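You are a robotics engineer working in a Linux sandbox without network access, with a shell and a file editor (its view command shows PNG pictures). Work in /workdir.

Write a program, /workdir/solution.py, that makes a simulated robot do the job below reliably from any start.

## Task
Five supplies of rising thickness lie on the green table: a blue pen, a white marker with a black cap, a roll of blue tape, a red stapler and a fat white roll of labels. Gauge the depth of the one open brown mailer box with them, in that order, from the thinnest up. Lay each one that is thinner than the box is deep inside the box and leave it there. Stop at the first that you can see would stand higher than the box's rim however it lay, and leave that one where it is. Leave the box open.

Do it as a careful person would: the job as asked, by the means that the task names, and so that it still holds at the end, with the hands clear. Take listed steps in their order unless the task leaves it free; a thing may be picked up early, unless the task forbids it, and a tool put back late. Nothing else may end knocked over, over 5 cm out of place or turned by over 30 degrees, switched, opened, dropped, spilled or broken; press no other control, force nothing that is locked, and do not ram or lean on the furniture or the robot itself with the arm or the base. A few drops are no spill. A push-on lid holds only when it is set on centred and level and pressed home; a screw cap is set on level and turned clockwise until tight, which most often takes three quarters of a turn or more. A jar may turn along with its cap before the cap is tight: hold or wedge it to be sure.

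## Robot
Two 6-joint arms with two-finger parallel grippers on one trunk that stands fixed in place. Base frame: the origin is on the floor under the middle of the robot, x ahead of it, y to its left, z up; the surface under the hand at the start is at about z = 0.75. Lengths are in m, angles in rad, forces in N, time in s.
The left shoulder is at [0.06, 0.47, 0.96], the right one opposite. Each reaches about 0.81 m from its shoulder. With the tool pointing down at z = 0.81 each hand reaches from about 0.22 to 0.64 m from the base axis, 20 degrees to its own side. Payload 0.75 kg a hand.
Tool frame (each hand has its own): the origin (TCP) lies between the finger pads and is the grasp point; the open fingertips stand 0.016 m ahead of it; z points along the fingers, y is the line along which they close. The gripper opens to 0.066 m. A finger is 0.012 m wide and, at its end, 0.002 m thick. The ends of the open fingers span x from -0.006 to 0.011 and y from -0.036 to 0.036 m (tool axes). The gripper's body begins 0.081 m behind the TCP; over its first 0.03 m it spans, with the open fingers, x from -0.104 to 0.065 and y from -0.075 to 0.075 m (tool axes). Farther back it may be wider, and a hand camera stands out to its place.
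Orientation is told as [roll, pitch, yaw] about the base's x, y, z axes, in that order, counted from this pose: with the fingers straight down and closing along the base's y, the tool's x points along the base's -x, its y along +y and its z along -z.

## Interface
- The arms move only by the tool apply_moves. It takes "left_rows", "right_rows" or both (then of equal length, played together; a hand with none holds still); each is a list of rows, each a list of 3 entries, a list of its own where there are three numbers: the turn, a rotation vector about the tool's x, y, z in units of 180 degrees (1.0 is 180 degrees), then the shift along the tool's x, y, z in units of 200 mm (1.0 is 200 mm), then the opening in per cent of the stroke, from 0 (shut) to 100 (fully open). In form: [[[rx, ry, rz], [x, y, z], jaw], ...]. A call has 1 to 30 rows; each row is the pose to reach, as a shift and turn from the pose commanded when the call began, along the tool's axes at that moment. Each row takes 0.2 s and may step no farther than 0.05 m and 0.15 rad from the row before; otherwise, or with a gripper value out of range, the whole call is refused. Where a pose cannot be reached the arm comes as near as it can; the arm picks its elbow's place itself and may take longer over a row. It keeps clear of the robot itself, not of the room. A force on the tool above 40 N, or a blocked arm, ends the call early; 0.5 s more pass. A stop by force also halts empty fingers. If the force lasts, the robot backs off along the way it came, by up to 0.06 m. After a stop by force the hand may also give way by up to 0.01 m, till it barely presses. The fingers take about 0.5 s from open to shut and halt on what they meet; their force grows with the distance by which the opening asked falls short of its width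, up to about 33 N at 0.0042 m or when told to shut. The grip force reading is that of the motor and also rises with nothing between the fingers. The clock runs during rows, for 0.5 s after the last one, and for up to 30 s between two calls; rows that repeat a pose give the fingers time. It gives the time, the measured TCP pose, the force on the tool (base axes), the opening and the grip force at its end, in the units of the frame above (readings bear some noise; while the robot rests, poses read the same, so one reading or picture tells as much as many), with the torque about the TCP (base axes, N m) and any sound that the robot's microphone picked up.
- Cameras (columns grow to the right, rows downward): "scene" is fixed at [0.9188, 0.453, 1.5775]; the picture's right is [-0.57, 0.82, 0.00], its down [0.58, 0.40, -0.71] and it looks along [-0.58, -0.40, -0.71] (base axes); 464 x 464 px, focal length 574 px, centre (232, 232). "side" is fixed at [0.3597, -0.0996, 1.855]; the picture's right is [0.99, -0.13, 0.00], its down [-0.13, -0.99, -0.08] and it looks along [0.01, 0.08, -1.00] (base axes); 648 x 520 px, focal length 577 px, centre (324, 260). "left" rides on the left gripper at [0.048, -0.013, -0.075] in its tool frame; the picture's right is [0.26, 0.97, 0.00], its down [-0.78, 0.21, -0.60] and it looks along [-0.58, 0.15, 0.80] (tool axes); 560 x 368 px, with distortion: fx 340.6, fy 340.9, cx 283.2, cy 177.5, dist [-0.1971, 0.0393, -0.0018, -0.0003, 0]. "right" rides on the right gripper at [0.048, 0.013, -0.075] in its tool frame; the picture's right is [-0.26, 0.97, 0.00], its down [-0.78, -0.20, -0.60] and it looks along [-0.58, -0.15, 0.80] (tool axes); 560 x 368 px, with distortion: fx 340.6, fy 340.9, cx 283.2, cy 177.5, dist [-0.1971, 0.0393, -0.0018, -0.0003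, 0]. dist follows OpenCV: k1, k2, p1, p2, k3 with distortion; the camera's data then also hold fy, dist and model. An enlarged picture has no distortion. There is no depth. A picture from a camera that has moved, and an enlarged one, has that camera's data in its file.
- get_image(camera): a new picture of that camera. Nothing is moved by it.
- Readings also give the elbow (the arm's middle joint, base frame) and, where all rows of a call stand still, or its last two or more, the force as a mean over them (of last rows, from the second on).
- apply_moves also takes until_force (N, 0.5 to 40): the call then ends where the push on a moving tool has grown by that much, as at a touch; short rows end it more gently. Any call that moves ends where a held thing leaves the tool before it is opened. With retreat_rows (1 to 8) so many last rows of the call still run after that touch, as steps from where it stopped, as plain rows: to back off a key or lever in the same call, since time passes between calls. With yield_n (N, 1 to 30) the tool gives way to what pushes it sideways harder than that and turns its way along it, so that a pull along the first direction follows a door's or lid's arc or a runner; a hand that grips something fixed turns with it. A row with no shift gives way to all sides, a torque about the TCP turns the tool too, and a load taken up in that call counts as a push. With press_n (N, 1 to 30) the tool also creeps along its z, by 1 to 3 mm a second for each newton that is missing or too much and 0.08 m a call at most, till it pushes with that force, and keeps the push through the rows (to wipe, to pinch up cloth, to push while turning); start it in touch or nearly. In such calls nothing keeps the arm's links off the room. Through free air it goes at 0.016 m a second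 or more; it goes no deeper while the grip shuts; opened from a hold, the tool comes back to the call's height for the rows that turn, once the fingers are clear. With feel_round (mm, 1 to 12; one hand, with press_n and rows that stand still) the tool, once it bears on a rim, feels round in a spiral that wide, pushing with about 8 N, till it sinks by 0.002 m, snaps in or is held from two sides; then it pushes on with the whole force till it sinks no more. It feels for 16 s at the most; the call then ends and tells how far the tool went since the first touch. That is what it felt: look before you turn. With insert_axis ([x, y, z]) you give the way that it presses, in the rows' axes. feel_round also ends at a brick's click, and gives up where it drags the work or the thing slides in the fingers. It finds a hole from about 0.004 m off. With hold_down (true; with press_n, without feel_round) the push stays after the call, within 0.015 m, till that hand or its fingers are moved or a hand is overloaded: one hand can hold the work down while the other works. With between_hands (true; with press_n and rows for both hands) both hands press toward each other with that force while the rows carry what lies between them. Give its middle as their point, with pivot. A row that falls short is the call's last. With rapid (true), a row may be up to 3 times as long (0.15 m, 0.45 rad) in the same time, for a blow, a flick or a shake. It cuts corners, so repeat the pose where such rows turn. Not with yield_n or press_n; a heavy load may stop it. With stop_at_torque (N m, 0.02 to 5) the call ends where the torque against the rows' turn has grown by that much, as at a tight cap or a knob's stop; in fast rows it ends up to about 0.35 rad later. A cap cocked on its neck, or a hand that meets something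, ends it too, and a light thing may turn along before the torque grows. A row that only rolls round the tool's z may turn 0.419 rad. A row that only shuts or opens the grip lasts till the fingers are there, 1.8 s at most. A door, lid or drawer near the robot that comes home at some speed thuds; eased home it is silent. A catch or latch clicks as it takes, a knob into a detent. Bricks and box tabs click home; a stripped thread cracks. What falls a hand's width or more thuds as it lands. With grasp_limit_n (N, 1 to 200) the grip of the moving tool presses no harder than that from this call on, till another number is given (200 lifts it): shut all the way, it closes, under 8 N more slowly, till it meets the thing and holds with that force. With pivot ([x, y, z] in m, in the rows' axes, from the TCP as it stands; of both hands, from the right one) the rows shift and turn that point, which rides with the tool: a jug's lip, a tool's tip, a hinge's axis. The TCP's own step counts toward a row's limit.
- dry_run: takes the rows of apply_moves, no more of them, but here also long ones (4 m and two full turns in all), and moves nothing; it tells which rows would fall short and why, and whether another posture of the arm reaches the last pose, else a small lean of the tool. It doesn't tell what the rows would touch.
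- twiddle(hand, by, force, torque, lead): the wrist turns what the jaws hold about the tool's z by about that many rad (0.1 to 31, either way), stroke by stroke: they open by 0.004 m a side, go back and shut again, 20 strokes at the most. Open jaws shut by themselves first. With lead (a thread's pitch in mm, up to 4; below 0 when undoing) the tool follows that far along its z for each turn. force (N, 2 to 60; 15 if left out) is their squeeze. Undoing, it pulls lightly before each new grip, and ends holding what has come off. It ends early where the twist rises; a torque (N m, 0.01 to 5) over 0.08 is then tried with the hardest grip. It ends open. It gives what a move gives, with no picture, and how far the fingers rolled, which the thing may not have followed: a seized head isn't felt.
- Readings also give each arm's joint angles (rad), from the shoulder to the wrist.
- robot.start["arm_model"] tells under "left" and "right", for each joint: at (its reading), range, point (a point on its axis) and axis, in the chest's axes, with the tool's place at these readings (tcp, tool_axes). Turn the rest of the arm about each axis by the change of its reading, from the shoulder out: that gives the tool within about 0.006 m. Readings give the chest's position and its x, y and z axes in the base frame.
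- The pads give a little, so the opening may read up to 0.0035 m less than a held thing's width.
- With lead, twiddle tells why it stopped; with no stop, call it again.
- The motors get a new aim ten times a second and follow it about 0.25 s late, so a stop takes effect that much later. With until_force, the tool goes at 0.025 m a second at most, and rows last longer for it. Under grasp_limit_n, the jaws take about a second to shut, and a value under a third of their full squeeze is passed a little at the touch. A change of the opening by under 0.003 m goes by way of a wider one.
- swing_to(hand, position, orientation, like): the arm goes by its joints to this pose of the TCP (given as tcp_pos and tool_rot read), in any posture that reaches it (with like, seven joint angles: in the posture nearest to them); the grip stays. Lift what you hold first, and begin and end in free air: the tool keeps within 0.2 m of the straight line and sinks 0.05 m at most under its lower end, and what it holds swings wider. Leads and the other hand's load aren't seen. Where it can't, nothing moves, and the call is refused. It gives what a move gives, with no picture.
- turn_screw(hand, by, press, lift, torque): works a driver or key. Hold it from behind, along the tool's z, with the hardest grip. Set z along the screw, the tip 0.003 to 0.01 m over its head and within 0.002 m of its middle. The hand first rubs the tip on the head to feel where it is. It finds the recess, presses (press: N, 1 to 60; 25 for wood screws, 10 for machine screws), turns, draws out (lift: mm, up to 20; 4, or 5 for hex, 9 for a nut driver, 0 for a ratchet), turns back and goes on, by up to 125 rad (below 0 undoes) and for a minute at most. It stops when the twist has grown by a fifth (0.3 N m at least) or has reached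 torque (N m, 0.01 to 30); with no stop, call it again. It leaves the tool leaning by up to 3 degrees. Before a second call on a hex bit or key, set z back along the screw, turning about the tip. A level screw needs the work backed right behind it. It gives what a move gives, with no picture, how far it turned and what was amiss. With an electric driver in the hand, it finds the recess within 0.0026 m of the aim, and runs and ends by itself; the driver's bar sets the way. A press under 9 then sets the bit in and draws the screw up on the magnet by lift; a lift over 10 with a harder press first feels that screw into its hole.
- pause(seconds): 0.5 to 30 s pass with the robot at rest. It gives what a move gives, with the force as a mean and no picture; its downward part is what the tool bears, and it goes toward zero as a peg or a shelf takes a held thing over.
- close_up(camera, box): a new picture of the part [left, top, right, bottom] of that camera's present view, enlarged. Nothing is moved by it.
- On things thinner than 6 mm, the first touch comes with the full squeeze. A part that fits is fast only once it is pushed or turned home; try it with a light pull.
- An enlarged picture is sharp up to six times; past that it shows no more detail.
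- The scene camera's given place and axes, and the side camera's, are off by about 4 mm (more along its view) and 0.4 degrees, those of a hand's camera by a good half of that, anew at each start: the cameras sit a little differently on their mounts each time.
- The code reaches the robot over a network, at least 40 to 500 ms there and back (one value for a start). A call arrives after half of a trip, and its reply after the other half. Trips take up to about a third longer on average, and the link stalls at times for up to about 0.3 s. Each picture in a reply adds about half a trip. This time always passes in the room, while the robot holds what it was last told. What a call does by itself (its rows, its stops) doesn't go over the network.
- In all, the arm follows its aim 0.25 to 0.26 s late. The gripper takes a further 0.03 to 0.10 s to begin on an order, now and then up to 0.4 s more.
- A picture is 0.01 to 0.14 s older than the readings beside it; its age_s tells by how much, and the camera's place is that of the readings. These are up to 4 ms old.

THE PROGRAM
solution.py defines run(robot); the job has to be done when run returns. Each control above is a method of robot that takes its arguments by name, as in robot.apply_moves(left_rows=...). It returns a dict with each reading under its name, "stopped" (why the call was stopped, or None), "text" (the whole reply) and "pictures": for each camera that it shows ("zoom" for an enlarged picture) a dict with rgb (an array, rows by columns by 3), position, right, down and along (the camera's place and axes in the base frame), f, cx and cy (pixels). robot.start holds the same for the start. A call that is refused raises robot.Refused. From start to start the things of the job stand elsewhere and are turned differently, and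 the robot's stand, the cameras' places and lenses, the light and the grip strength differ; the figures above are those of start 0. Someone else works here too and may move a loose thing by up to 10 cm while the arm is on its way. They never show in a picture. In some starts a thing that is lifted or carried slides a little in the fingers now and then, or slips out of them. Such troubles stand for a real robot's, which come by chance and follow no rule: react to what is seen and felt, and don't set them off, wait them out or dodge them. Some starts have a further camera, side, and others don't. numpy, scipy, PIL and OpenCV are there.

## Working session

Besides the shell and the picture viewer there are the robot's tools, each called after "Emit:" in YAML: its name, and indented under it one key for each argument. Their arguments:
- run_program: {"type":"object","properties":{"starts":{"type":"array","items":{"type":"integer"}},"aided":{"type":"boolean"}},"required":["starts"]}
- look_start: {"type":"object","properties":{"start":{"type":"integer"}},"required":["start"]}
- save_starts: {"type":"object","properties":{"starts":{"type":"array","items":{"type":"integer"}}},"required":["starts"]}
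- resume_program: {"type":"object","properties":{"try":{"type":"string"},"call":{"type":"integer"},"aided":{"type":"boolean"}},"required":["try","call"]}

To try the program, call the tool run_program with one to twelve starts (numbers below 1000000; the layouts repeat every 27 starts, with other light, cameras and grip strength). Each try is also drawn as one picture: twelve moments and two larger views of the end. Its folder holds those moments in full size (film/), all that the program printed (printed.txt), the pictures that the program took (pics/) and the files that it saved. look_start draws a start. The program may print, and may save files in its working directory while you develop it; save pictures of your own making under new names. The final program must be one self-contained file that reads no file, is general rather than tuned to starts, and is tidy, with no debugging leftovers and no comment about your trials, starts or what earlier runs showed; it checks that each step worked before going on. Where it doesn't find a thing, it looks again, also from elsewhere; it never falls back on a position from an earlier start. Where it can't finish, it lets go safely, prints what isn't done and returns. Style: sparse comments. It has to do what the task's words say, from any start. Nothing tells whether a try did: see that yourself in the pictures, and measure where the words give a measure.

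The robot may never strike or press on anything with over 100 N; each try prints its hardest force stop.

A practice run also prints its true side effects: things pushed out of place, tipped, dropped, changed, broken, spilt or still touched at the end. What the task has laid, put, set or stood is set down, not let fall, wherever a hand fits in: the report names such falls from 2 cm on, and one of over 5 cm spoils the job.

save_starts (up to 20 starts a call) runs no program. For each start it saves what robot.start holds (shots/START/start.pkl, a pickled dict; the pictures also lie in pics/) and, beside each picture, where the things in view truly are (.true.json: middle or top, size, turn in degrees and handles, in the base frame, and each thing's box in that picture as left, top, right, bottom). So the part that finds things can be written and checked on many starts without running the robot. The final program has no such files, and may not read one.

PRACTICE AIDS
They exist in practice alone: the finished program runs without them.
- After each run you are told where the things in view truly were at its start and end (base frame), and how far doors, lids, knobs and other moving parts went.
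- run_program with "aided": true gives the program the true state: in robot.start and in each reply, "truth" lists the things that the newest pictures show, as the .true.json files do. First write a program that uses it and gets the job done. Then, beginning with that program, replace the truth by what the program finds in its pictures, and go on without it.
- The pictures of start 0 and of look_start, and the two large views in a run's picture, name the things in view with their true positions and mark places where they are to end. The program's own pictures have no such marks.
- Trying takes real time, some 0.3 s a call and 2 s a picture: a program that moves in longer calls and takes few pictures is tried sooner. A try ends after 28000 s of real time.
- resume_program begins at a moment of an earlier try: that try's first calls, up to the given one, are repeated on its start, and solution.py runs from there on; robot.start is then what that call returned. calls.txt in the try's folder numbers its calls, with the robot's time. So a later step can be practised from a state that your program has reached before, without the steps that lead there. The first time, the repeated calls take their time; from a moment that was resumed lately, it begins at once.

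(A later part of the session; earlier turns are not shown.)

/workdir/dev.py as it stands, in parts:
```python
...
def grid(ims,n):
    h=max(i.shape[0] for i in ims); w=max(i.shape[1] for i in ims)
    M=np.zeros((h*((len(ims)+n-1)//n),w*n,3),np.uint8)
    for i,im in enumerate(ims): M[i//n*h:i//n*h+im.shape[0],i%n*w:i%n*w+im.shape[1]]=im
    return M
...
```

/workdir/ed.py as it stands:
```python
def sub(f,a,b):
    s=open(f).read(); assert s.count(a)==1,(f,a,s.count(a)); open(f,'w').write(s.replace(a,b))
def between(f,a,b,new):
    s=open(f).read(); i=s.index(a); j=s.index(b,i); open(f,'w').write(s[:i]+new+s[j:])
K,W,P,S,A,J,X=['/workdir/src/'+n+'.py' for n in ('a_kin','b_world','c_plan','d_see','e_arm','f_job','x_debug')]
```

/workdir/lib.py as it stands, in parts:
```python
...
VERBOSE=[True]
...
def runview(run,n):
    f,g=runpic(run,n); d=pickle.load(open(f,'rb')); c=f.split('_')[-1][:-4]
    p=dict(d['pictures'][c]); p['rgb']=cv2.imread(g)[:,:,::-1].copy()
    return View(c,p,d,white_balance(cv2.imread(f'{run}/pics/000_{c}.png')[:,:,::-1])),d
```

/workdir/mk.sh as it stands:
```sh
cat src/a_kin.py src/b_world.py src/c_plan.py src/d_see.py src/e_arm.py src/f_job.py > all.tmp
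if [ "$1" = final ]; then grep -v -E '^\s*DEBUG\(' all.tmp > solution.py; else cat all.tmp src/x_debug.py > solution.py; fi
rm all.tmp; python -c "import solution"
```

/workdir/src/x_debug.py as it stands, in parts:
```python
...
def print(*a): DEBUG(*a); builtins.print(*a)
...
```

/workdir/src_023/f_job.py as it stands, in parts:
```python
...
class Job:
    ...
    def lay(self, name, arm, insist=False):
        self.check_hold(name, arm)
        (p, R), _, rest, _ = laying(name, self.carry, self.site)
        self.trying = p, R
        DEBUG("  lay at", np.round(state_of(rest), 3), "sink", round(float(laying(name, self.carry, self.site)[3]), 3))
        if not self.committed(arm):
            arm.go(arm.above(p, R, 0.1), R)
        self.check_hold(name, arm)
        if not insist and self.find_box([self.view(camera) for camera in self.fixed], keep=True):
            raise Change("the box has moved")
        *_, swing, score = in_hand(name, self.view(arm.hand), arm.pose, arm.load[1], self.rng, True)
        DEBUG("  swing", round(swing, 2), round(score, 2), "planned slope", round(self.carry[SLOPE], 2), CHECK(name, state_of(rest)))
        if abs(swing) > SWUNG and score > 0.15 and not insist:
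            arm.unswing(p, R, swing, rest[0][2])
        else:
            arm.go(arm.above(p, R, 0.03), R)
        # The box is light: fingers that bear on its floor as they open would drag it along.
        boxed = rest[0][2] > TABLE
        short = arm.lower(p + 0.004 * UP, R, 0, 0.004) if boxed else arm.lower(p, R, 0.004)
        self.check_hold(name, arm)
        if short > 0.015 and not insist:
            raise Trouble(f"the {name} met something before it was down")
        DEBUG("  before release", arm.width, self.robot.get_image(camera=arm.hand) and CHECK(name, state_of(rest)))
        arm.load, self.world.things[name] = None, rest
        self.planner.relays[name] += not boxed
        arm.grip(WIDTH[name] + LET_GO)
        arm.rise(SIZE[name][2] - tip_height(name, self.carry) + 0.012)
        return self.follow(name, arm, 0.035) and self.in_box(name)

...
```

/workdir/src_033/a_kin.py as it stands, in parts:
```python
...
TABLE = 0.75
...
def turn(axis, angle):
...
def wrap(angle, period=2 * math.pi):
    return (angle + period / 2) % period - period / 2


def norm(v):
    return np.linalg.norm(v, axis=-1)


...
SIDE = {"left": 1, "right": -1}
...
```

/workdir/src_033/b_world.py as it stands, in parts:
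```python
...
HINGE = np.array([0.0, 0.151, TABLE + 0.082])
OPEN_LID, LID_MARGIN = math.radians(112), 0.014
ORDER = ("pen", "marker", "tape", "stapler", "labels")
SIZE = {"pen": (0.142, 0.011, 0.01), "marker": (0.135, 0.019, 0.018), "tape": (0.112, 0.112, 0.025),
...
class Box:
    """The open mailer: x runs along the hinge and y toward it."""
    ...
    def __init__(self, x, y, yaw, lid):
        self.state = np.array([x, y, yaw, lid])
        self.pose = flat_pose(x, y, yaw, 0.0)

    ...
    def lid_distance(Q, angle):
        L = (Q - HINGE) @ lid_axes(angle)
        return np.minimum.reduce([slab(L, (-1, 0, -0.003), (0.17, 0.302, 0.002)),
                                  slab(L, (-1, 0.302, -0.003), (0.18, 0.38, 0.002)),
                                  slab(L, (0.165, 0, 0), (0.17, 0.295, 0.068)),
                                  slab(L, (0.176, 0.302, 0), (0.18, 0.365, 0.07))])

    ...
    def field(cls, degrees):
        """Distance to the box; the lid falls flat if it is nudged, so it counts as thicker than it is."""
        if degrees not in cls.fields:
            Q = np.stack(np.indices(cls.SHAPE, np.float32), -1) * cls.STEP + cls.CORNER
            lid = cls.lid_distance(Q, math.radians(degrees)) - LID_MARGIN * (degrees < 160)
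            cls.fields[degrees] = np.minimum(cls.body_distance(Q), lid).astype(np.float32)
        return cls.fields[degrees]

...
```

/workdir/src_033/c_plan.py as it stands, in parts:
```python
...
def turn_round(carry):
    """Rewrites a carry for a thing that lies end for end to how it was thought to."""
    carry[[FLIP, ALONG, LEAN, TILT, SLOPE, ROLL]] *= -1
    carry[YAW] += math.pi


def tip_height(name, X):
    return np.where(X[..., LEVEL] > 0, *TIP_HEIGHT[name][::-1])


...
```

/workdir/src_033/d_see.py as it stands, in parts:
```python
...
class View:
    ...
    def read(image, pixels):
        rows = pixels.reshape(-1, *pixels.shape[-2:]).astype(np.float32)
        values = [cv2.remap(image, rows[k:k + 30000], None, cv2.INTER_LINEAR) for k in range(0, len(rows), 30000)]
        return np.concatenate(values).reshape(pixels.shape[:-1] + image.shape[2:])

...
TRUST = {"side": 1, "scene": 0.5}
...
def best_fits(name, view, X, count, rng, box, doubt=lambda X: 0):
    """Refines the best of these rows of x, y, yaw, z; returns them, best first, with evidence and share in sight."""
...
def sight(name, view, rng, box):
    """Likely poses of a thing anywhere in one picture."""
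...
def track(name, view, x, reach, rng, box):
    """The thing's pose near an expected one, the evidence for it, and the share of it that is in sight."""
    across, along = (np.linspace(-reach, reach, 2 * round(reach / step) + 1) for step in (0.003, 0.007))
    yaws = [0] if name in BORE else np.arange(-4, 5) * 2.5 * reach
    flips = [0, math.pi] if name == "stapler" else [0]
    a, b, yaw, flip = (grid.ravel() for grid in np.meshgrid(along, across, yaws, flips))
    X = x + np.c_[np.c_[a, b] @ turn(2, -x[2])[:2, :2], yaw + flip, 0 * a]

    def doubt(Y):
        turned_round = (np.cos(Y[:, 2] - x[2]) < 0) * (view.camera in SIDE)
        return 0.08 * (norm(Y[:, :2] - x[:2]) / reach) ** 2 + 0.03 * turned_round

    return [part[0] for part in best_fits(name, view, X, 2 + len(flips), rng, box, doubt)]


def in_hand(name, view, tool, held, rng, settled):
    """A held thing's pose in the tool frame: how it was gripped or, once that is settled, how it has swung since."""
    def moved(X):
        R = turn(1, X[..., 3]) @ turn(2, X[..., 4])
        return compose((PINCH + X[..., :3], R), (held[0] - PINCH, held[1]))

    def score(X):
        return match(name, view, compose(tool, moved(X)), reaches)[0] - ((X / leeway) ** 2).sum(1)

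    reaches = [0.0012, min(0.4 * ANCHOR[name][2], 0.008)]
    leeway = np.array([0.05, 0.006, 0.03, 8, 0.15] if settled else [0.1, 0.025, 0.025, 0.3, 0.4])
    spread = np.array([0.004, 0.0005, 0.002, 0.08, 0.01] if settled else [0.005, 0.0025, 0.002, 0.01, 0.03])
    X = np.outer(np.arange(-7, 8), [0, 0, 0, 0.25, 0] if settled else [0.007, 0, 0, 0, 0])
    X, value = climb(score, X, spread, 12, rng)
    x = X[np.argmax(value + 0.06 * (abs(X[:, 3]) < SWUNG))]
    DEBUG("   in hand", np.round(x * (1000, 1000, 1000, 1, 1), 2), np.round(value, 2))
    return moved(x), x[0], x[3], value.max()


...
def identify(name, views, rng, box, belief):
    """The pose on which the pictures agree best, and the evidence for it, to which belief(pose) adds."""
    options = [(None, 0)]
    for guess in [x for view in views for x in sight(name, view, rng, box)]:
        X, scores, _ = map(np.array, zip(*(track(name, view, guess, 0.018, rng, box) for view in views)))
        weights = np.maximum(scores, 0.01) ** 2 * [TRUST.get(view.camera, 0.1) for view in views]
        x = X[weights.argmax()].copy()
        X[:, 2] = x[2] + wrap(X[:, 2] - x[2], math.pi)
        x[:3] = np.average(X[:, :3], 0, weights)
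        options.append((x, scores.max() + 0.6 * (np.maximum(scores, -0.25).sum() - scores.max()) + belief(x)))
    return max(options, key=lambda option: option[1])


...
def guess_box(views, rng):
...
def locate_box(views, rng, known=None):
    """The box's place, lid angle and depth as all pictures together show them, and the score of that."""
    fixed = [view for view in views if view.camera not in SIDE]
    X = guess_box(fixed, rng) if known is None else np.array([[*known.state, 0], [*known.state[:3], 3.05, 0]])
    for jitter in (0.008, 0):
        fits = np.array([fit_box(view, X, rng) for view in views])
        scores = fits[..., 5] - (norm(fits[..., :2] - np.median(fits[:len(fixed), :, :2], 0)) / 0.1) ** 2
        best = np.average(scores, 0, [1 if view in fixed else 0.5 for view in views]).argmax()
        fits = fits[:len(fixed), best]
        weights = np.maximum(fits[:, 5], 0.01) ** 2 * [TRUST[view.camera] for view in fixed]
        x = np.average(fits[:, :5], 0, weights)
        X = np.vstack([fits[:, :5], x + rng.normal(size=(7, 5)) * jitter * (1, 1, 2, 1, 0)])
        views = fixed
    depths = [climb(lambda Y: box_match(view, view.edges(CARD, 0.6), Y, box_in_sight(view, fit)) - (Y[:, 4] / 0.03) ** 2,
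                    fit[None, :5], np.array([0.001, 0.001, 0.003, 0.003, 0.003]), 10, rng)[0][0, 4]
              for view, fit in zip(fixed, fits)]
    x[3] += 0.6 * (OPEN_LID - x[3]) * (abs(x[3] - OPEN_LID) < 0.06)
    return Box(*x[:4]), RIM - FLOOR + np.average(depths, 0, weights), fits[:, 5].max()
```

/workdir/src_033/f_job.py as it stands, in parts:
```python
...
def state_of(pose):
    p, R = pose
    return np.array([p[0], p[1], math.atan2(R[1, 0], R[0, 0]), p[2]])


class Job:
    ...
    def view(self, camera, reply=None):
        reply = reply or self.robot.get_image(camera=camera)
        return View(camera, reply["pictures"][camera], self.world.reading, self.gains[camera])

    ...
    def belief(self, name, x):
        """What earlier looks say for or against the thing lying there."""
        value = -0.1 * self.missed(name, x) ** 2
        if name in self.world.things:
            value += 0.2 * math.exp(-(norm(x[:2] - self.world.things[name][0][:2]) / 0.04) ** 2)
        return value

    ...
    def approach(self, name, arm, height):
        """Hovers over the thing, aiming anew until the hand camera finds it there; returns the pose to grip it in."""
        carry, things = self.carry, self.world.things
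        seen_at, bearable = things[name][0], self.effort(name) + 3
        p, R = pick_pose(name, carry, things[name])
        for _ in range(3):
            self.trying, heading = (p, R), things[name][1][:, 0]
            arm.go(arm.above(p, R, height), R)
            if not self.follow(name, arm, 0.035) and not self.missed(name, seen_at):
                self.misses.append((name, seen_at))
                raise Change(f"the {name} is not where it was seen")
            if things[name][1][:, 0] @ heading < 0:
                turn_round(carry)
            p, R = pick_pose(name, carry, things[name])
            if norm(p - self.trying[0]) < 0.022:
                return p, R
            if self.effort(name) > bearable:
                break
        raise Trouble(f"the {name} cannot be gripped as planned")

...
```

```bash
cd /workdir && python - <<'E'
from ed import *
sub(S,'''    X = guess_box(fixed, rng) if known is None else np.array([[*known.state, 0], [*known.state[:3], 3.05, 0]])
''','''    if known is None:
        X = guess_box(fixed, rng)
    else:
        X = np.array([[*known.state, 0], [*known.state[:3], OPEN_LID if known.flat else FLAT_LID, 0]])
''')
sub(S,'''        best = np.average(scores, 0,''','''        # A standing lid can hide the place of a flat one, so a flat one has to fit clearly better.
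        scores -= 0.08 * (X[:, 3] > TOPPLED)
        best = np.average(scores, 0,''')
sub(W,'''OPEN_LID, LID_MARGIN = math.radians(112), 0.014
''','''OPEN_LID, TOPPLED, FLAT_LID = np.radians([112, 160, 175])
LID_MARGIN = 0.014
''')
sub(W,'''            lid = cls.lid_distance(Q, math.radians(degrees)) - LID_MARGIN * (degrees < 160)
''','''            angle = math.radians(degrees)
            lid = cls.lid_distance(Q, angle) - LID_MARGIN * (angle < TOPPLED)
''')
sub(W,'''        self.state = np.array([x, y, yaw, lid])
''','''        self.state, self.flat = np.array([x, y, yaw, lid]), lid > TOPPLED
''')
E
grep -n "OPEN_LID\|state\[3\]" src/[a-f]_*.py; cat src/c_plan.py
```

```text
src/b_world.py:8:OPEN_LID, TOPPLED, FLAT_LID = np.radians([112, 160, 175])
src/b_world.py:115:        return ndimage.map_coordinates(self.field(round(math.degrees(self.state[3]))), index,
src/b_world.py:124:        return np.minimum(self.body_distance(Q), self.lid_distance(Q, self.state[3])).min(-1) < -0.0004
src/b_world.py:130:        return placed(body, self.pose), placed(lid @ lid_axes(self.state[3]).T + HINGE, self.pose)
src/b_world.py:233:        return (box.lid_distance(box.folded(C), box.state[3]) - r).min()
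src/c_plan.py:268:        hinge, axes = compose(self.world.box.pose, (HINGE, lid_axes(OPEN_LID + 0.025)))
src/d_see.py:430:                       [OPEN_LID], [0])
src/d_see.py:443:        X = np.array([[*known.state, 0], [*known.state[:3], OPEN_LID if known.flat else FLAT_LID, 0]])
src/d_see.py:458:    x[3] += 0.6 * (OPEN_LID - x[3]) * (abs(x[3] - OPEN_LID) < 0.06)
src/f_job.py:195:        elif boxed and tight and not helper.way_back and self.world.box.state[3] < OPEN_LID + 0.3:


# ---------------------------------------------------------------- grasps and places

# A carry is one row of numbers: which hand, how it grips, and how the thing lies when let go.
WHICH, RELAY, FLIP, LEVEL, ALONG, LEAN, ROUND, TILT, AT_X, AT_Y, YAW, SLOPE, ROLL = range(13)
SPAN = {"pen": (1, 1, 1, 0, 0.05, 0.8, 0, 0.2, 0.16, 0.14, 3.2, 0.8, 1.1),
        "marker": (1, 1, 1, 0, 0.045, 0.8, 0, 0.25, 0.16, 0.14, 3.2, 0.8, 1.1),
        "tape": (1, 1, 1, 1, 0, 0.65, 3.2, 0.2, 0.16, 0.14, 3.2, 0.7, 0.6),
        "stapler": (1, 1, 1, 1, 0.035, 0.8, 0, 0.15, 0.16, 0.14, 3.2, 0.6, 0.1)}
TIP_HEIGHT = {"pen": (0, 0), "marker": (0, 0), "tape": (0, 0.006), "stapler": (0, 0.024)}
WIDTH = {"pen": 0.01, "marker": 0.018, "tape": 0.018, "stapler": 0.038}
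OPEN = {"pen": 0.046, "marker": 0.054, "tape": 0.054, "stapler": STROKE}
LET_GO = 0.018
RELAY_COST = 1.2
SIGHTLINE = np.array([-0.46, 0, 0.88])


def hand_of(carry):
    return "left" if carry[WHICH] > 0 else "right"


def turn_round(carry):
    """Rewrites a carry for a thing that lies end for end to how it was thought to."""
    carry[[FLIP, ALONG, LEAN, TILT, SLOPE, ROLL]] *= -1
    carry[YAW] += math.pi


def tip_height(name, X):
    return np.where(X[..., LEVEL] > 0, *TIP_HEIGHT[name][::-1])


def grip_pose(name, X):
    """The tool's pose in the frame of the thing that it holds."""
    lean, height = X[..., LEAN], tip_height(name, X)
    R = turn(1, lean) @ DOWN @ turn(2, math.pi * (X[..., FLIP] > 0))
    tip = np.stack([X[..., ALONG], 0 * lean, height + 0.007 * abs(np.sin(lean))], -1)
    if name == "tape":
        tip[..., 1] = (SIZE[name][0] / 2 + BORE[name]) / 2
        tip[..., 0] = -np.tan(lean) * (SIZE[name][2] - height) / 2
    return tip - TIP * R[..., 2], R


def pick_pose(name, X, pose):
    if name in BORE:
        pose = pose[0], turn(2, X[..., ROUND])
    p, R = grip_pose(name, X)
    tip, R = p + TIP * R[..., 2], turn(0, X[..., TILT]) @ R
    return compose(pose, (tip + abs(X[..., TILT, None]) * OPEN[name] / 2 * UP - TIP * R[..., 2], R))


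def laying(name, X, site):
    """The tool's and the thing's pose at release, with its low end down, and the pose in which it settles."""
    length, width, height = SIZE[name]
    R = site[1] @ turn(2, X[..., YAW]) @ turn(0, X[..., ROLL]) @ turn(1, X[..., SLOPE])
    uphill = -R[..., 2] * (1, 1, 0) if name in BORE else R[..., 0] * R[..., 2:, 0] * (1, 1, 0)
    uphill /= norm(uphill)[..., None] + 1e-9
    sine = norm(R[..., 2, :2]) if name in BORE else abs(R[..., 2, 0])
    cosine = np.sqrt(1 - sine ** 2)
    under = length / 2 * sine + height / 2 * cosine
    p, G = compose((-R[..., 2] * height / 2, R), grip_pose(name, X))
    corners = np.array([(x, y * (WIDTH[name] + LET_GO) / 2, TIP) for x in (-0.006, 0.008) for y in (-1, 1)])
    rise = np.maximum(under, -placed(corners, (p, G))[..., 2].min(-1))
    foot = site[0] + (X[..., [AT_X, AT_Y, AT_Y]] @ (site[1] * (1, 1, 0)).T - p + 0.05 * G[..., 2]) * (1, 1, 0)
    middle = foot + rise[..., None] * UP
    rest = (foot + uphill * (length / 2 * (1 - cosine) + height / 2 * sine)[..., None] * 0.8,
            turn(2, np.arctan2(R[..., 1, 0], R[..., 0, 0])))
    return (middle + p, G), (middle - R[..., 2] * height / 2, R), rest, rise - height / 2


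def worry(gap, wanted):
    t = np.maximum(1 - gap / wanted, 0)
    return 8 * np.minimum(t, 1) ** 3 + 24 * np.maximum(t - 1, 0)


def overlap(name, gap):
    """Cost of a thing coming to lie near or on others in the box; on the tape, the stapler would reach the rim."""
    if name == "stapler":
        return np.interp(gap, (-0.026, -0.019, 0, 0.008, 0.018, 0.035), (18, 8, 6, 3.6, 0.9, 0))
    return 0.15 * worry(np.maximum(gap, -0.005), 0.03)


def crowding(first, first_rest, second, second_rest, second_tool):
    """Cost of a thing lying in the way of a later thing or of the hand that brings it."""
    def gap(balls, pose):
        C = (placed(balls, pose) - first_rest[0][..., None, :]) @ first_rest[1]
        return (thing_distance(first, C) - balls[:, 3]).min(-1)

    return (overlap(second, gap(thing_spheres(second), second_rest))
            + worry(gap(tool_spheres("left", WIDTH[second] + LET_GO), second_tool), 0.022))


class Planner:
    """Chooses hand, grip and place for each thing by a stochastic search."""

    def __init__(self, world, rng):
        self.world, self.rng = world, rng
        self.plans, self.values, self.failures = {}, {}, []
        self.relays, self.detours = dict.fromkeys(SPAN, 0), np.zeros(2)

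    def posture_cost(self, name, X, pose, gap, floor):
        cost = np.zeros(len(X))
        for hand, sign in SIDE.items():
            mine = (X[:, WHICH] > 0) == (sign > 0)
            if not mine.any():
                continue
            p, R = pose[0][mine], pose[1][mine]
            q, _ = inverse(hand, p, R)
            margin = np.minimum(q - Q_LOW, Q_HIGH - q)
            beyond = norm(p - HAND * R[..., 2] - shoulder(hand)) - (UPPER + FORE)
            tool = tool_spheres(hand, gap)
            C, r = arm_spheres(hand, q, tool)
            n = len(tool)
            fixed = np.minimum((self.world.fixed_distance(C) - r).min(1),
                               (self.world.box.distance(C[:, :n] + 0.035 * UP) - r[:n]).min(1))
            cost[mine] = (worry(fixed, 0.04) + worry(self_clearance(hand, q), 0.01)
                          + 0.5 * worry(np.delete(margin, 2, 1).min(1), 0.15) + worry(Q_HIGH[2] + 0.1 - q[:, 2], 0.1)
                          + worry(margin[:, 2] - 0.02, 0.22) + 300 * np.maximum(beyond, 0)
                          + worry((self.world.loose_distance(C[:, :n], (name,)) - r[:n]).min(1), 0.022)
                          + worry((C[:, FINGERS:, 2] - r[FINGERS:]).min(1) - floor, 0.025))
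        for p, R in self.failures:
            cost += 1.5 * np.exp(-(norm(pose[0] - p) / 0.04) ** 2 - 3 * ((pose[1] - R) ** 2).sum((1, 2)))
        return cost

    def grip_cost(self, name, X):
        body = np.vstack([tool_spheres(hand, 0)[FINGERS:] for hand in SIDE])
        p, R = grip_pose(name, X)
        C = placed(body, (p, R))
        lever = X[:, ALONG] / (0.025 if name == "stapler" else 0.045)
        return (worry((thing_distance(name, C) - body[:, 3]).min(1), 0.012) + lever ** 2 + 0.4 * X[:, LEAN] ** 2
                + 0.5 * worry((C[..., 2] - body[:, 3]).min(1), 0.025) + 0.4 * (X[:, LEVEL] > 0)
                + 0.4 * worry(-R[:, 2] @ SIGHTLINE, 0.6))

    def pick_cost(self, name, X, pose):
        p, R = pick_pose(name, X, pose)
        shoulders = np.where(X[:, [WHICH]] > 0, shoulder("left"), shoulder("right"))
        burden = worry(0.6 - norm((p - HAND * R[..., 2] - shoulders)[:, :2]), 0.08) * (name == HEAVY)
        return self.posture_cost(name, X, (p, R), OPEN[name], TABLE) + 5 * abs(X[:, TILT]) + burden

    def lay_cost(self, name, X, site):
        tool, pose, rest, sink = laying(name, X, site)
        balls = thing_spheres(name)
        C, r = np.hstack([placed(balls, pose), placed(balls, rest)]), np.tile(balls[:, 3], 2)
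        gaps = self.world.loose_distance(C, (name,)) - r
        gap, sink = gaps.min(1), sink + np.clip(0.006 - gaps[:, :len(balls)].min(1), 0, 0.008)
        return (self.posture_cost(name, X, tool, WIDTH[name] + LET_GO, site[0][2])
                + (overlap(name, gap) if site[0][2] > TABLE else worry(gap, 0.03))
                + worry((self.world.box.distance(C) - r).min(1), 0.028)
                + np.interp(sink, (0, 0.014, 0.037, 0.14), (0, 0.6, 2.9, 54)) + 0.2 * X[:, ROLL] ** 2), tool, rest

    def site(self):
        p, R = self.world.box.pose
        return p + FLOOR * UP, R

    def carry_cost(self, name, X, others):
        cost, tool, rest = self.lay_cost(name, X, self.site())
        balls = thing_spheres(name)
        cost += worry((self.world.box.inset(placed(balls, rest)) - balls[:, 3]).min(1), 0.015)
        for other, (other_tool, _, other_rest, _) in others.items():
            pair = (name, rest, other, other_rest, other_tool), (other, other_rest, name, rest, tool)
            cost += crowding(*pair[ORDER.index(other) < ORDER.index(name)])
        direct = X[:, RELAY] < 0
        cost += (X[:, RELAY] > 0) * (RELAY_COST * 2 ** self.relays[name] + np.where(X[:, WHICH] > 0, *self.detours))
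        if direct.any():
            cost[direct] += self.pick_cost(name, X[direct], self.world.things[name])
        return cost + self.grip_cost(name, X)

    def minimise(self, cost, span, known=None, held=None):
        """Random starts, thinned out while each is refined by an evolution strategy; a held grip is kept."""
        if held is not None:
            grip = np.where(np.arange(len(span)) < AT_X, held, 0)
            X, value = self.minimise(lambda X: cost(X + grip), span * (np.arange(len(span)) >= AT_X), held - grip)
            return X + grip, value
        X = self.rng.uniform(-span, span, (6000, len(span)))
        X[:, [TILT, SLOPE, ROLL]] *= self.rng.uniform(size=(len(X), 3))
        f = np.concatenate([cost(part) for part in np.split(X, 6)])
        group = (X[:, :LEVEL] > 0) @ 2 ** np.arange(LEVEL)
        kinds = np.unique(group)
        X = X[np.concatenate([np.argsort(f + 1e9 * (group != k))[:48 // len(kinds)] for k in kinds])]
        if known is not None:
            X = np.vstack([X, known, known])
            X[-2:, RELAY] = span[RELAY], -span[RELAY]
        scale = span * (np.arange(len(span)) >= ALONG)
        scale[[ROUND, YAW]] *= 0.5
        limit = np.where(np.isin(np.arange(len(span)), (ROUND, YAW)), np.inf, span)
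        weights = np.log(5.5 / np.arange(1, 6))
        weights /= weights.sum()
        best, value = X.copy(), cost(X)
        spread = np.tile(np.eye(len(span)) * 0.17 ** 2, (len(X), 1, 1))
        for keep, rounds in ((len(X), 12), (20, 14), (6, 24)):
            order = np.argsort(value)[:keep]
            X, best, value, spread = X[order], best[order], value[order], spread[order]
            each = np.arange(len(X))
            for _ in range(rounds):
                steps = self.rng.normal(size=(len(X), 18, len(span))) @ np.swapaxes(np.linalg.cholesky(spread), 1, 2)
                Y = np.clip(X[:, None] + steps * scale, -limit, limit)
                f = cost(Y.reshape(-1, len(span))).reshape(Y.shape[:2])
                top = np.argsort(f, 1)[:, :5]
                better = f[each, top[:, 0]] < value
                best[better], value[better] = Y[each, top[:, 0]][better], f[each, top[:, 0]][better]
                steps = steps[each[:, None], top]
                X = weights @ Y[each[:, None], top]
                spread = 0.75 * spread + 0.25 * np.swapaxes(steps, 1, 2) * weights @ steps
        return best[value.argmin()], value.min()

    def into_box(self, name, names, held=None):
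        others = {n: laying(n, self.plans[n], self.site()) for n in names if n != name and n in self.plans}
        self.plans[name], value = self.minimise(lambda X: self.carry_cost(name, X, others),
                                                np.array(SPAN[name], float), self.plans.get(name), held)
        DEBUG("   plan", name, np.round(self.plans[name], 3), round(value, 2))
        return self.plans[name], value

    def onto_table(self, name, onward=None, held=None):
        """A carry to a bare part of the table, from where the onward carry can take the thing."""
        site = flat_pose(0.36, 0, 0)
        span = np.array(SPAN[name], float)
        span[[RELAY, AT_X, AT_Y, SLOPE, ROLL]] = 0, 0.2, 0.42, 0, 0
        balls = thing_spheres(name)

        def cost(X):
            total, _, rest = self.lay_cost(name, X, site)
            total += worry((self.world.lookup(self.world.bare, placed(balls, rest)) - balls[:, 3]).min(1), 0.03)
            if held is None:
                total += self.grip_cost(name, X) + self.pick_cost(name, X, self.world.things[name])
            if onward is not None:
                Y, taken = np.tile(onward, (len(X), 1)), []
                Y[:, TILT] = 0
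                for around in np.arange(6) * math.pi / 3 if name in BORE else [0]:
                    Y[:, ROUND] = around
                    taken.append(self.pick_cost(name, Y, rest))
                total += 1.5 * np.min(taken, 0)
            return total

        X, value = self.minimise(cost, span, held=held)
        DEBUG("   relay", name, np.round(X, 3), round(value, 2))
        return (X, site), value

    def plan(self, names):
        """The next carry of the first of these things, chosen so that room is left for the others."""
        fresh = any(name not in self.plans for name in names)
        for name in names[::-1] * (2 if fresh else 1):
            X, self.values[name] = self.into_box(name, names)
        options, value = [], self.values[name]
        while True:
            k, relay = int(X[WHICH] <= 0), X[RELAY] > 0
            step, detour = self.onto_table(name, X) if relay else ((X, self.site()), 0)
            surprise = detour - self.detours[k] * relay
            options.append((value + surprise, X, step))
            if surprise < 1.5 or len(options) == 4:
                break
            self.detours[k] = detour
            X, value = self.into_box(name, names)
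        self.detours[:] = 0
        self.values[name], self.plans[name], step = min(options, key=lambda option: option[0])
        return step

    def replan(self, names, held, committed):
        """Another way for a held thing: into the box if its grip suits that, else back to the table."""
        before = self.plans[names[0]]
        X, value = self.into_box(names[0], names, held)
        if value < max(4, self.values[names[0]] + (12 if committed else 2)):
            return X, self.site()
        self.plans[names[0]] = before
        return self.onto_table(names[0], before, held)[0]

    def backstop(self, hand):
        """A free place, a place straight ahead of it with the fingertips at the lid's back, and the tool's axes."""
        hinge, axes = compose(self.world.box.pose, (HINGE, lid_axes(OPEN_LID + 0.025)))
        along, up, *angles = self.rng.uniform((-0.13, 0.2, -1.1, -1.1, -3.2), (0.13, 0.275, 1.1, 1.1, 3.2), (6000, 5)).T
        R = axes @ turn(0, angles[0]) @ turn(1, angles[1]) @ turn(2, angles[2])
        p = hinge + np.c_[along, up, 0 * up - 0.005] @ axes.T - TIP * R[..., 2]
        back = p - 0.055 * axes[:, 2]
        q = np.array([inverse(hand, place, R)[0] for place in (back, p)])
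        space = Space(self.world, hand, 0.004)
        usable = np.flatnonzero((np.minimum(q - Q_LOW, Q_HIGH - q).min((0, 2)) > 0.08) & (q[1, :, 2] > STRETCHED))
        if len(usable):
            k = usable[np.argmin(space.strain(q[0, usable]) + 0.3 * space.strain(q[1, usable]) - 4 * up[usable]
                                 + 0.1 * abs(q[0, usable, 5]))]
            DEBUG("   backstop", len(usable), np.round([along[k], up[k], R[k][:, 2] @ axes[:, 2]], 2), np.round(q[1, k], 2), (space.clearances(q[:, k]) * 1000).round()[:, :3].ravel())
            if space.clearances(q[:1, k]).min() > 0.025:
                return back[k], p[k], R[k]
        return None

    def lookout(self, target):
        """A hand and a free pose from which its camera sees the target."""
        options = []
        for hand in SIDE:
            yaw, lean, roll, far = self.rng.uniform((-3.2, -0.9, -0.5, 0.14), (3.2, 0.9, 0.5, 0.3), (1500, 4)).T
            R = turn(2, yaw) @ turn(1, lean) @ turn(0, roll) @ DOWN
            sightline = R @ (SIGHTLINE + (0, 0.125 * SIDE[hand], 0))
            p = target - sightline * far[:, None]
            q, ok = inverse(hand, p, R)
            hidden = self.world.box.hides(target + 0 * p, p - 0.1 * sightline)
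            cost = (Space(self.world, hand).strain(q) + 100 * ~ok + 5 * hidden + 2 * sightline[:, 2] - 3 * far
                    + 0.1 * abs(q[:, 5]))
            options.append((cost.min(), hand, p[cost.argmin()], R[cost.argmin()]))
        return min(options, key=lambda option: option[0])[1:]
```

```bash
cd /workdir && python - <<'E'
from ed import *
sub(J,"not helper.way_back and self.world.box.state[3] < OPEN_LID + 0.3:","not helper.way_back and not self.world.box.flat:")
E
sh mk.sh; cat t_flip.py | head -40; cat v_fol.py; grep -h -E "follow stapler|spot stapler" runs/033_*/log.txt runs/034_*/log.txt | grep -E "z \[0.75, " | awk '{print $1}' | sort | uniq -c; grep -E "follow stapler" runs/033_*/log.txt runs/034_*/log.txt | cut -c1-150 | head -50
```

```text
from lib import *
rng=np.random.default_rng(1); X=rng.uniform(-1,1,13)*np.array(SPAN['stapler']); pose=flat_pose(.3,.1,.4); site=flat_pose(.6,0,1,FLOOR)
a=pick_pose('stapler',X,pose); la=laying('stapler',X,site); turn_round(X); b=pick_pose('stapler',X,flat_pose(.3,.1,.4+math.pi)); lb=laying('stapler',X,site)
print(abs(a[0]-b[0]).max(),abs(a[1]-b[1]).max(),abs(la[0][0]-lb[0][0]).max(),abs(la[0][1]-lb[0][1]).max())
VERBOSE[0]=True
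s=9; W=World(); W.box=truebox(s); W.box=Box(*W.box.state[:3],math.radians(175)); T=truth(s)
for n in ORDER:
    if NAMES[n] in T: W.things[n]=flat_pose(*T[NAMES[n]]['centre'][:2],math.radians(T[NAMES[n]]['yaw']))
W.things['pen']=flat_pose(.67,-.11,-.2,FLOOR); W.things['marker']=flat_pose(.615,.046,2.3,FLOOR)
V=views(s); map_table(W,[V['side'],V['scene']]); P=Planner(W,rng)
for names in (['tape','stapler'],['stapler']):
    X,site=P.plan(names); print('->',X,site[0]); W.things[names[0]]=laying(names[0],X,site)[2]
from lib import *
rng=np.random.default_rng(0); ims=[]
for run,n,name in [a.split(':') for a in sys.argv[1:]]:
    v,d=runview('runs/'+run,int(n)); x0=state_of(d['things'][name]); x,s,sh=track(name,v,x0,.035,rng,Box(*d['box']))
    pal=np.array([(255,60,0),(0,0,255),(255,255,255),(200,0,200),(0,110,0),(0,90,130)],float)
    a=(v.rgb[:,:,::-1]*(.6+.4*v.clear[...,None])).astype(np.uint8).copy(); b=np.einsum('khw,kc->hwc',v.colour[:6],pal).clip(0,255).astype(np.uint8).copy()
    for p in v.project(contour(name,v.eye,poses_of(x[None]))[0][0]):
        for im in (a,b): cv2.circle(im,tuple(p.round().astype(int).tolist()),3,(0,255,255),-1)
    cv2.putText(a,f'{n} {name} {s:.2f}/{sh:.2f}',(4,20),0,.7,(255,255,0),2); ims+=[a,b]
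cv2.imwrite('v/c2.png',grid(ims,4))
     32 follow
     93 spot
runs/033_start101/log.txt:  follow stapler [ 7.  -4.   6.3  2.6] 0.4 0.52 | err [ 5. -3.] 4 tilt 0 z [0.75, 0.782]
runs/033_start101/log.txt:  follow stapler [ 4.8 -2.6  0.8  4. ] 0.56 0.59 | err [ 2. -0.] 4 tilt 0 z [0.75, 0.782]
runs/033_start101/log.txt:  follow stapler [ 1.6 -5.  -0.9  3. ] 0.67 0.67 | err [ -2. -13.] -1 tilt 0 z [0.75, 0.782]
runs/033_start101/log.txt:  follow stapler [10.8 -8.   0.3  4.6] 0.54 0.67 | err [  5. -14.] -0 tilt 0 z [0.753, 0.785]
runs/033_start106/log.txt:  follow stapler [-3.7 -1.4  2.5  1.8] 0.39 0.52 | err [-1. -2.] 2 tilt 0 z [0.75, 0.782]
runs/033_start106/log.txt:  follow stapler [ 5.6 12.3  0.3  1.2] 0.41 0.52 | err [ 4. -3.] 2 tilt 0 z [0.75, 0.782]
runs/033_start106/log.txt:  follow stapler [-0.2  8.4  3.3  7.7] 0.5 0.67 | err [-0.  6.] -178 tilt 0 z [0.75, 0.782]
runs/033_start106/log.txt:  follow stapler [-8.1  0.   0.6 -1.2] 0.42 0.74 | err [-4.  3.] -177 tilt 0 z [0.753, 0.785]
runs/033_start107/log.txt:  follow stapler [  3.3 -10.5   1.9   4.3] 0.58 0.64 | err [  7. -10.] 2 tilt 0 z [0.75, 0.782]
runs/033_start107/log.txt:  follow stapler [ 7.  -9.9  0.8  3.8] 0.5 0.56 | err [-1. -6.] 5 tilt 0 z [0.75, 0.782]
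runs/033_start107/log.txt:  follow stapler [ 2.7 -3.9  4.7  1.2] 0.3 0.34 | err [ 3. -1.] 5 tilt 0 z [0.75, 0.782]
runs/033_start107/log.txt:  follow stapler [-4.  -8.5  4.2  4.6] 0.26 0.48 | err [-3. -8.] 4 tilt 0 z [0.75, 0.782]
runs/033_start107/log.txt:  follow stapler [-3.7 -5.3 -1.8 -0.4] 0.24 0.33 | err [ -2. -11.] 3 tilt 0 z [0.753, 0.785]
runs/033_start81/log.txt:  follow stapler [10.6 -1.3 -1.8 10.5] 0.5 0.7 | err [ 8. -2.] -0 tilt 0 z [0.75, 0.782]
runs/033_start81/log.txt:  follow stapler [ 24.6  25.9 178.    6.6] 0.7 0.74 | err [20. 16.] 178 tilt 0 z [0.753, 0.785]
runs/033_start83/log.txt:  follow stapler [8.4 9.9 0.3 5.3] 0.48 0.56 | err [5. 6.] -0 tilt 0 z [0.75, 0.782]
runs/033_start83/log.txt:  follow stapler [ 3.7 11.   1.4  3.4] 0.59 0.6 | err [0. 9.] -1 tilt 0 z [0.75, 0.782]
runs/033_start83/log.txt:  follow stapler [ -1.5  -8.7 179.8   6.1] 0.42 0.56 | err [ -3. -11.] 178 tilt 0 z [0.75, 0.782]
runs/033_start83/log.txt:  follow stapler [ 4.2 -1.3  2.6  9.9] 0.39 0.56 | err [  5. -12.] -177 tilt 0 z [0.753, 0.785]
runs/033_start84/log.txt:  follow stapler [-13.9  18.   -3.6   4.9] 0.26 0.53 | err [-15.  14.] -3 tilt 0 z [0.75, 0.782]
runs/033_start84/log.txt:  follow stapler [ 1.5 -3.1 -0.4  3.2] 0.2 0.41 | err [-13.  11.] -3 tilt 0 z [0.75, 0.782]
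runs/033_start84/log.txt:  follow stapler [ 7.5 17.6 -5.6  3.9] 0.13 0.22 | err [21.  5.] -8 tilt 0 z [0.753, 0.785]
runs/033_start90/log.txt:  follow stapler [  5.  -24.8   6.2   3.2] 0.43 0.48 | err [  6. -22.] 6 tilt 0 z [0.75, 0.782]
runs/033_start90/log.txt:  follow stapler [-0.7  0.5 -0.   2.7] 0.48 0.48 | err [  6. -21.] 6 tilt 0 z [0.75, 0.782]
runs/033_start90/log.txt:  follow stapler [ 7.6 16.   0.  -0.4] 0.56 0.56 | err [-10. -10.] 6 tilt 0 z [0.75, 0.782]
runs/033_start90/log.txt:  follow stapler [-12.  -16.  179.8   4.9] 0.52 0.74 | err [-11. -13.] 0 tilt 0 z [0.75, 0.782]
runs/033_start90/log.txt:  follow stapler [ 8.9 -5.6  1.   3.2] 0.17 0.81 | err [5. 9.] 2 tilt 0 z [0.753, 0.785]
runs/033_start98/log.txt:  follow stapler [-3.8  7.9  5.3  5. ] 0.48 0.52 | err [-2.  6.] 4 tilt 0 z [0.75, 0.782]
runs/033_start98/log.txt:  follow stapler [1.8 3.3 4.8 5.4] 0.47 0.56 | err [ 5. -1.] 5 tilt 0 z [0.75, 0.782]
runs/033_start98/log.txt:  follow stapler [ 3.9 -0.7  0.6  4.2] 0.51 0.56 | err [1. 7.] 4 tilt 0 z [0.75, 0.782]
runs/033_start98/log.txt:  follow stapler [ 1.4  3.  -0.8  3.7] 0.22 0.29 | err [ 4. -5.] -0 tilt 0 z [0.75, 0.782]
runs/033_start98/log.txt:  follow stapler [ -0.1   0.  -24.   -3. ] 0.0 0.0 | err [13. -5.] -22 tilt 0 z [0.753, 0.785]
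runs/034_start82/log.txt:  follow stapler [15.9 -3.7 -1.2  7.3] 0.44 0.63 | err [ 5. -1.] 0 tilt 0 z [0.75, 0.782]
runs/034_start82/log.txt:  follow stapler [ 2.1 -7.9  0.7  0.3] 0.27 0.56 | err [-7.  5.] 2 tilt 0 z [0.753, 0.785]
runs/034_start85/log.txt:  follow stapler [ 11.1   2.1 183.6   5.6] 0.57 0.61 | err [7. 2.] -179 tilt 0 z [0.75, 0.782]
runs/034_start85/log.txt:  follow stapler [ 7.1 -3.7 -2.2  5.3] 0.52 0.52 | err [-1. -2.] -179 tilt 0 z [0.75, 0.782]
runs/034_start85/log.txt:  follow stapler [ 0.2 -5.  -2.6  5.5] 0.66 0.7 | err [ 3. -4.] -2 tilt 0 z [0.75, 0.782]
runs/034_start85/log.txt:  follow stapler [4.6 2.5 1.3 2.1] 0.51 0.56 | err [-6.  2.] -2 tilt 0 z [0.753, 0.785]
runs/034_start86/log.txt:  follow stapler [6.3 1.7 0.1 5.7] 0.59 0.59 | err [1. 1.] 0 tilt 0 z [0.75, 0.782]
runs/034_start86/log.txt:  follow stapler [-0.2 -4.6  1.2  2.8] 0.64 0.67 | err [-3. -0.] 0 tilt 0 z [0.753, 0.785]
runs/034_start87/log.txt:  follow stapler [-2.4  2.5  0.7  6.3] 0.45 0.52 | err [-11.   0.] 1 tilt 0 z [0.75, 0.782]
runs/034_start87/log.txt:  follow stapler [-9.   7.3 -0.1  1.9] 0.53 0.63 | err [-2.  1.] 3 tilt 0 z [0.753, 0.785]
runs/034_start89/log.txt:  follow stapler [  2.1  10.6 171.4   5.6] 0.41 0.59 | err [-4. 11.] 173 tilt 0 z [0.75, 0.782]
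runs/034_start89/log.txt:  follow stapler [ 3.   0.6  0.1 -3. ] 0.27 0.56 | err [-3. -7.] 177 tilt 0 z [0.753, 0.785]
runs/034_start91/log.txt:  follow stapler [ 3.8 -9.7 -2.4  5.2] 0.41 0.45 | err [-3.  1.] -3 tilt 0 z [0.75, 0.782]
runs/034_start91/log.txt:  follow stapler [-1.7  6.2  1.3  3.8] 0.45 0.56 | err [-2.  6.] -1 tilt 0 z [0.753, 0.785]
```

```bash
cd /workdir && cat > t_flip2.py <<'E'
from lib import *
VERBOSE[0]=False
rng=np.random.default_rng(0); R={}
def both(v,x,reach,box):
    out=[]
    for f in (0,math.pi):
        x0=x+(0,0,f,0)
        across,along=(np.linspace(-reach,reach,2*round(reach/s)+1) for s in (.003,.007))
        a,b,y=(g.ravel() for g in np.meshgrid(along,across,np.arange(-4,5)*2.5*reach))
        X=x0+np.c_[np.c_[a,b]@turn(2,-x0[2])[:2,:2],y,0*a]
        Y,s,sh=best_fits('stapler',v,X,3,rng,box,lambda Y:.08*(norm(Y[:,:2]-x[:2])/reach)**2)
        out.append((s[0],Y[0]))
    return out
for run in sys.argv[1:]:
    log=open(run+'/log.txt').read().split('\n'); first=set()
    for k,l in enumerate(log):
        if l.startswith('  follow stapler') and 'z [0.75, ' in l:
            ns=[int(log[k-1].split('[')[1].split()[0])]
        elif l.startswith('  spot stapler') and 'z [0.75, ' in l:
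            j=k
            while not log[j].lstrip().startswith('['): j-=1
            ns=[]
            while log[j].lstrip().startswith('['): ns.append(int(log[j].split('[')[1].split()[0])); j-=1
        else: continue
        for n in ns:
            v,d=runview(run,n); t=d['all']['stapler']; x=np.array([*t['centre'][:2],math.radians(t['yaw']),TABLE])
            key=(v.camera,round(x[0],2),round(x[1],2))
            if v.camera not in SIDE and key in first: continue
            first.add(key)
            (s0,a),(s1,b)=both(v,x,.035 if v.camera in SIDE else .018,Box(*d['box']))
            R.setdefault('hand' if v.camera in SIDE else v.camera,[]).append((s0-s1,s0,(a[3]-TABLE)*1000,(a-x)[:2]@turn(2,x[2])[:2,0]*1000,(b-x)[:2]@turn(2,x[2])[:2,0]*1000,int(run[5:8]),int(run.split('start')[1]),n))
for c,r in R.items():
    r=np.array(r); print(c,len(r),'wrong',(r[:,0]<0).mean().round(2),'margins',np.percentile(r[:,0],[0,5,10,25,50,75,100]),'score',r[:,1].mean().round(2),'z, along ok/flip',r[:,2:5].mean(0),r[:,2:5].std(0))
    print(' worst',r[np.argsort(r[:,0])[:6]][:,[0,5,6,7]].tolist())
E
timeout 570 python t_flip2.py runs/033_* runs/034_* runs/027_* runs/026_* runs/025_*
```

```text
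scene 61 wrong 0.03 margins [-0.013  0.     0.022  0.076  0.12   0.168  0.318] score 0.66 z, along ok/flip [ 0.     1.9   -2.282] [0.    7.516 6.58 ]
 worst [[-0.012602410119066376, 25.0, 29.0, 6.0], [-0.002074317950651716, 33.0, 101.0, 6.0], [0.0, 33.0, 107.0, 253.0], [0.0, 33.0, 107.0, 233.0], [0.0038890218135543275, 25.0, 31.0, 159.0], [0.005287465471197406, 33.0, 98.0, 6.0]]
side 54 wrong 0.15 margins [-0.019 -0.012 -0.003  0.02   0.055  0.095  0.158] score 0.67 z, along ok/flip [ 0.     2.354 -0.044] [0.    3.264 3.057]
 worst [[-0.01943797566903327, 27.0, 77.0, 156.0], [-0.016553832030800963, 26.0, 41.0, 200.0], [-0.015946185462689222, 33.0, 106.0, 260.0], [-0.01047682870128852, 27.0, 55.0, 5.0], [-0.00881782075238885, 27.0, 77.0, 5.0], [-0.003254350678065676, 33.0, 90.0, 230.0]]
hand 81 wrong 0.28 margins [-0.114 -0.07  -0.054 -0.011  0.059  0.118  0.236] score 0.45 z, along ok/flip [ 4.126  2.445 -9.495] [2.982 8.239 9.188]
 worst [[-0.11409752748946039, 34.0, 89.0, 166.0], [-0.08676388687712866, 26.0, 41.0, 203.0], [-0.07613377721008968, 25.0, 29.0, 115.0], [-0.07109121631377585, 34.0, 85.0, 134.0], [-0.06990453410541697, 33.0, 90.0, 228.0], [-0.06865852052365545, 25.0, 31.0, 108.0]]
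```

```bash
cd /workdir && python - <<'E'
from ed import *
between(S,'''    flips = [0, math.pi] if name == "stapler" else [0]''','''def in_hand(''','''    a, b, yaw = (grid.ravel() for grid in np.meshgrid(along, across, yaws))
    X = x + np.c_[np.c_[a, b] @ turn(2, -x[2])[:2, :2], yaw, 0 * a]
    fits = best_fits(name, view, X, 3, rng, box, lambda Y: 0.08 * (norm(Y[:, :2] - x[:2]) / reach) ** 2)
    return [part[0] for part in fits]


''')
sub(S,'''    options = [(None, 0)]
    for guess in [x for view in views for x in sight(name, view, rng, box)]:
''','''    options, flips = [(None, 0)], (0, math.pi) if name == "stapler" else (0,)
    for guess in [x + (0, 0, flip, 0) for view in views for x in sight(name, view, rng, box) for flip in flips]:
''')
sub(S,'''        weights = np.maximum(scores, 0.01) ** 2 * [TRUST.get(view.camera, 0.1) for view in views]
        x = X[weights.argmax()].copy()
        X[:, 2] = x[2] + wrap(X[:, 2] - x[2], math.pi)
        x[:3] = np.average(X[:, :3], 0, weights)
''','''        x = np.average(X, 0, np.maximum(scores, 0.01) ** 2 * [TRUST.get(view.camera, 0.1) for view in views])
''')
between(P,'def turn_round(','def tip_height(','')
sub(J,'''            self.trying, heading = (p, R), things[name][1][:, 0]
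''','''            self.trying = p, R
''')
sub(J,'''            if things[name][1][:, 0] @ heading < 0:
                turn_round(carry)
''','')
sub(J,'''            value += 0.2 * math.exp(-(norm(x[:2] - self.world.things[name][0][:2]) / 0.04) ** 2)
''','''            change = x - state_of(self.world.things[name])
            value += (0.18 + 0.02 * math.cos(change[2])) * math.exp(-(norm(change[:2]) / 0.04) ** 2)
''')
E
cat ed.py; sh mk.sh; sed -n '/^def track/,/^def in_hand/p' src/d_see.py; sed -n '/^def tip_height/,+2p' src/c_plan.py; grep -n "wrap(" src/[a-f]*.py; cat t_things.py
```

```text
def sub(f,a,b):
    s=open(f).read(); assert s.count(a)==1,(f,a,s.count(a)); open(f,'w').write(s.replace(a,b))
def between(f,a,b,new):
    s=open(f).read(); i=s.index(a); j=s.index(b,i); open(f,'w').write(s[:i]+new+s[j:])
K,W,P,S,A,J,X=['/workdir/src/'+n+'.py' for n in ('a_kin','b_world','c_plan','d_see','e_arm','f_job','x_debug')]
def track(name, view, x, reach, rng, box):
    """The thing's pose near an expected one, the evidence for it, and the share of it that is in sight."""
    across, along = (np.linspace(-reach, reach, 2 * round(reach / step) + 1) for step in (0.003, 0.007))
    yaws = [0] if name in BORE else np.arange(-4, 5) * 2.5 * reach
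    a, b, yaw = (grid.ravel() for grid in np.meshgrid(along, across, yaws))
    X = x + np.c_[np.c_[a, b] @ turn(2, -x[2])[:2, :2], yaw, 0 * a]
    fits = best_fits(name, view, X, 3, rng, box, lambda Y: 0.08 * (norm(Y[:, :2] - x[:2]) / reach) ** 2)
    return [part[0] for part in fits]


def in_hand(name, view, tool, held, rng, settled):
def tip_height(name, X):
    return np.where(X[..., LEVEL] > 0, *TIP_HEIGHT[name][::-1])

src/a_kin.py:34:def wrap(angle, period=2 * math.pi):
src/d_see.py:130:        alike = (norm(X[:, :2] - picks[-1][:2]) < apart) & (abs(wrap(X[:, 2] - picks[-1][2])) < 0.4)
from lib import *
rng=np.random.default_rng(0)
rows=[]
for s in [int(a) for a in sys.argv[1:]] or starts():
    V=views(s); b=truebox(s); T=truth(s)
    for name in os.environ.get("N",",".join(ORDER)).split(","):
        t=T.get(NAMES[name]); line=f'{s:7d} {name:8s}'; t0=time.time()
        for c,v in V.items():
            X,sc=sight(name,v,rng,b)
            if t is None: line+=f' | {c} no truth {sc[:1]}'; continue
            good=norm(X[:,:2]-t['centre'][:2])<.04
            if name in('pen','marker'): good&=abs(wrap(X[:,2]-math.radians(t['yaw'])))<.3
            g=sc[good].max() if good.any() else -1; far=norm(X[:,:2]-t['centre'][:2])>.06; f=sc[far].max() if far.any() else -1
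            e=X[good][0] if good.any() else np.full(4,np.nan)
            rows.append((s,name,c,g,f,(e[:2]-t['centre'][:2])*1000,math.degrees(wrap(e[2]-math.radians(t['yaw']))),X[far][:1]))
            line+=f' | {c} {g:5.2f} {f:5.2f}'
        print(line,'%.1fs'%(time.time()-t0),flush=True)
pickle.dump(rows,open('v/things.pkl','wb'))
```

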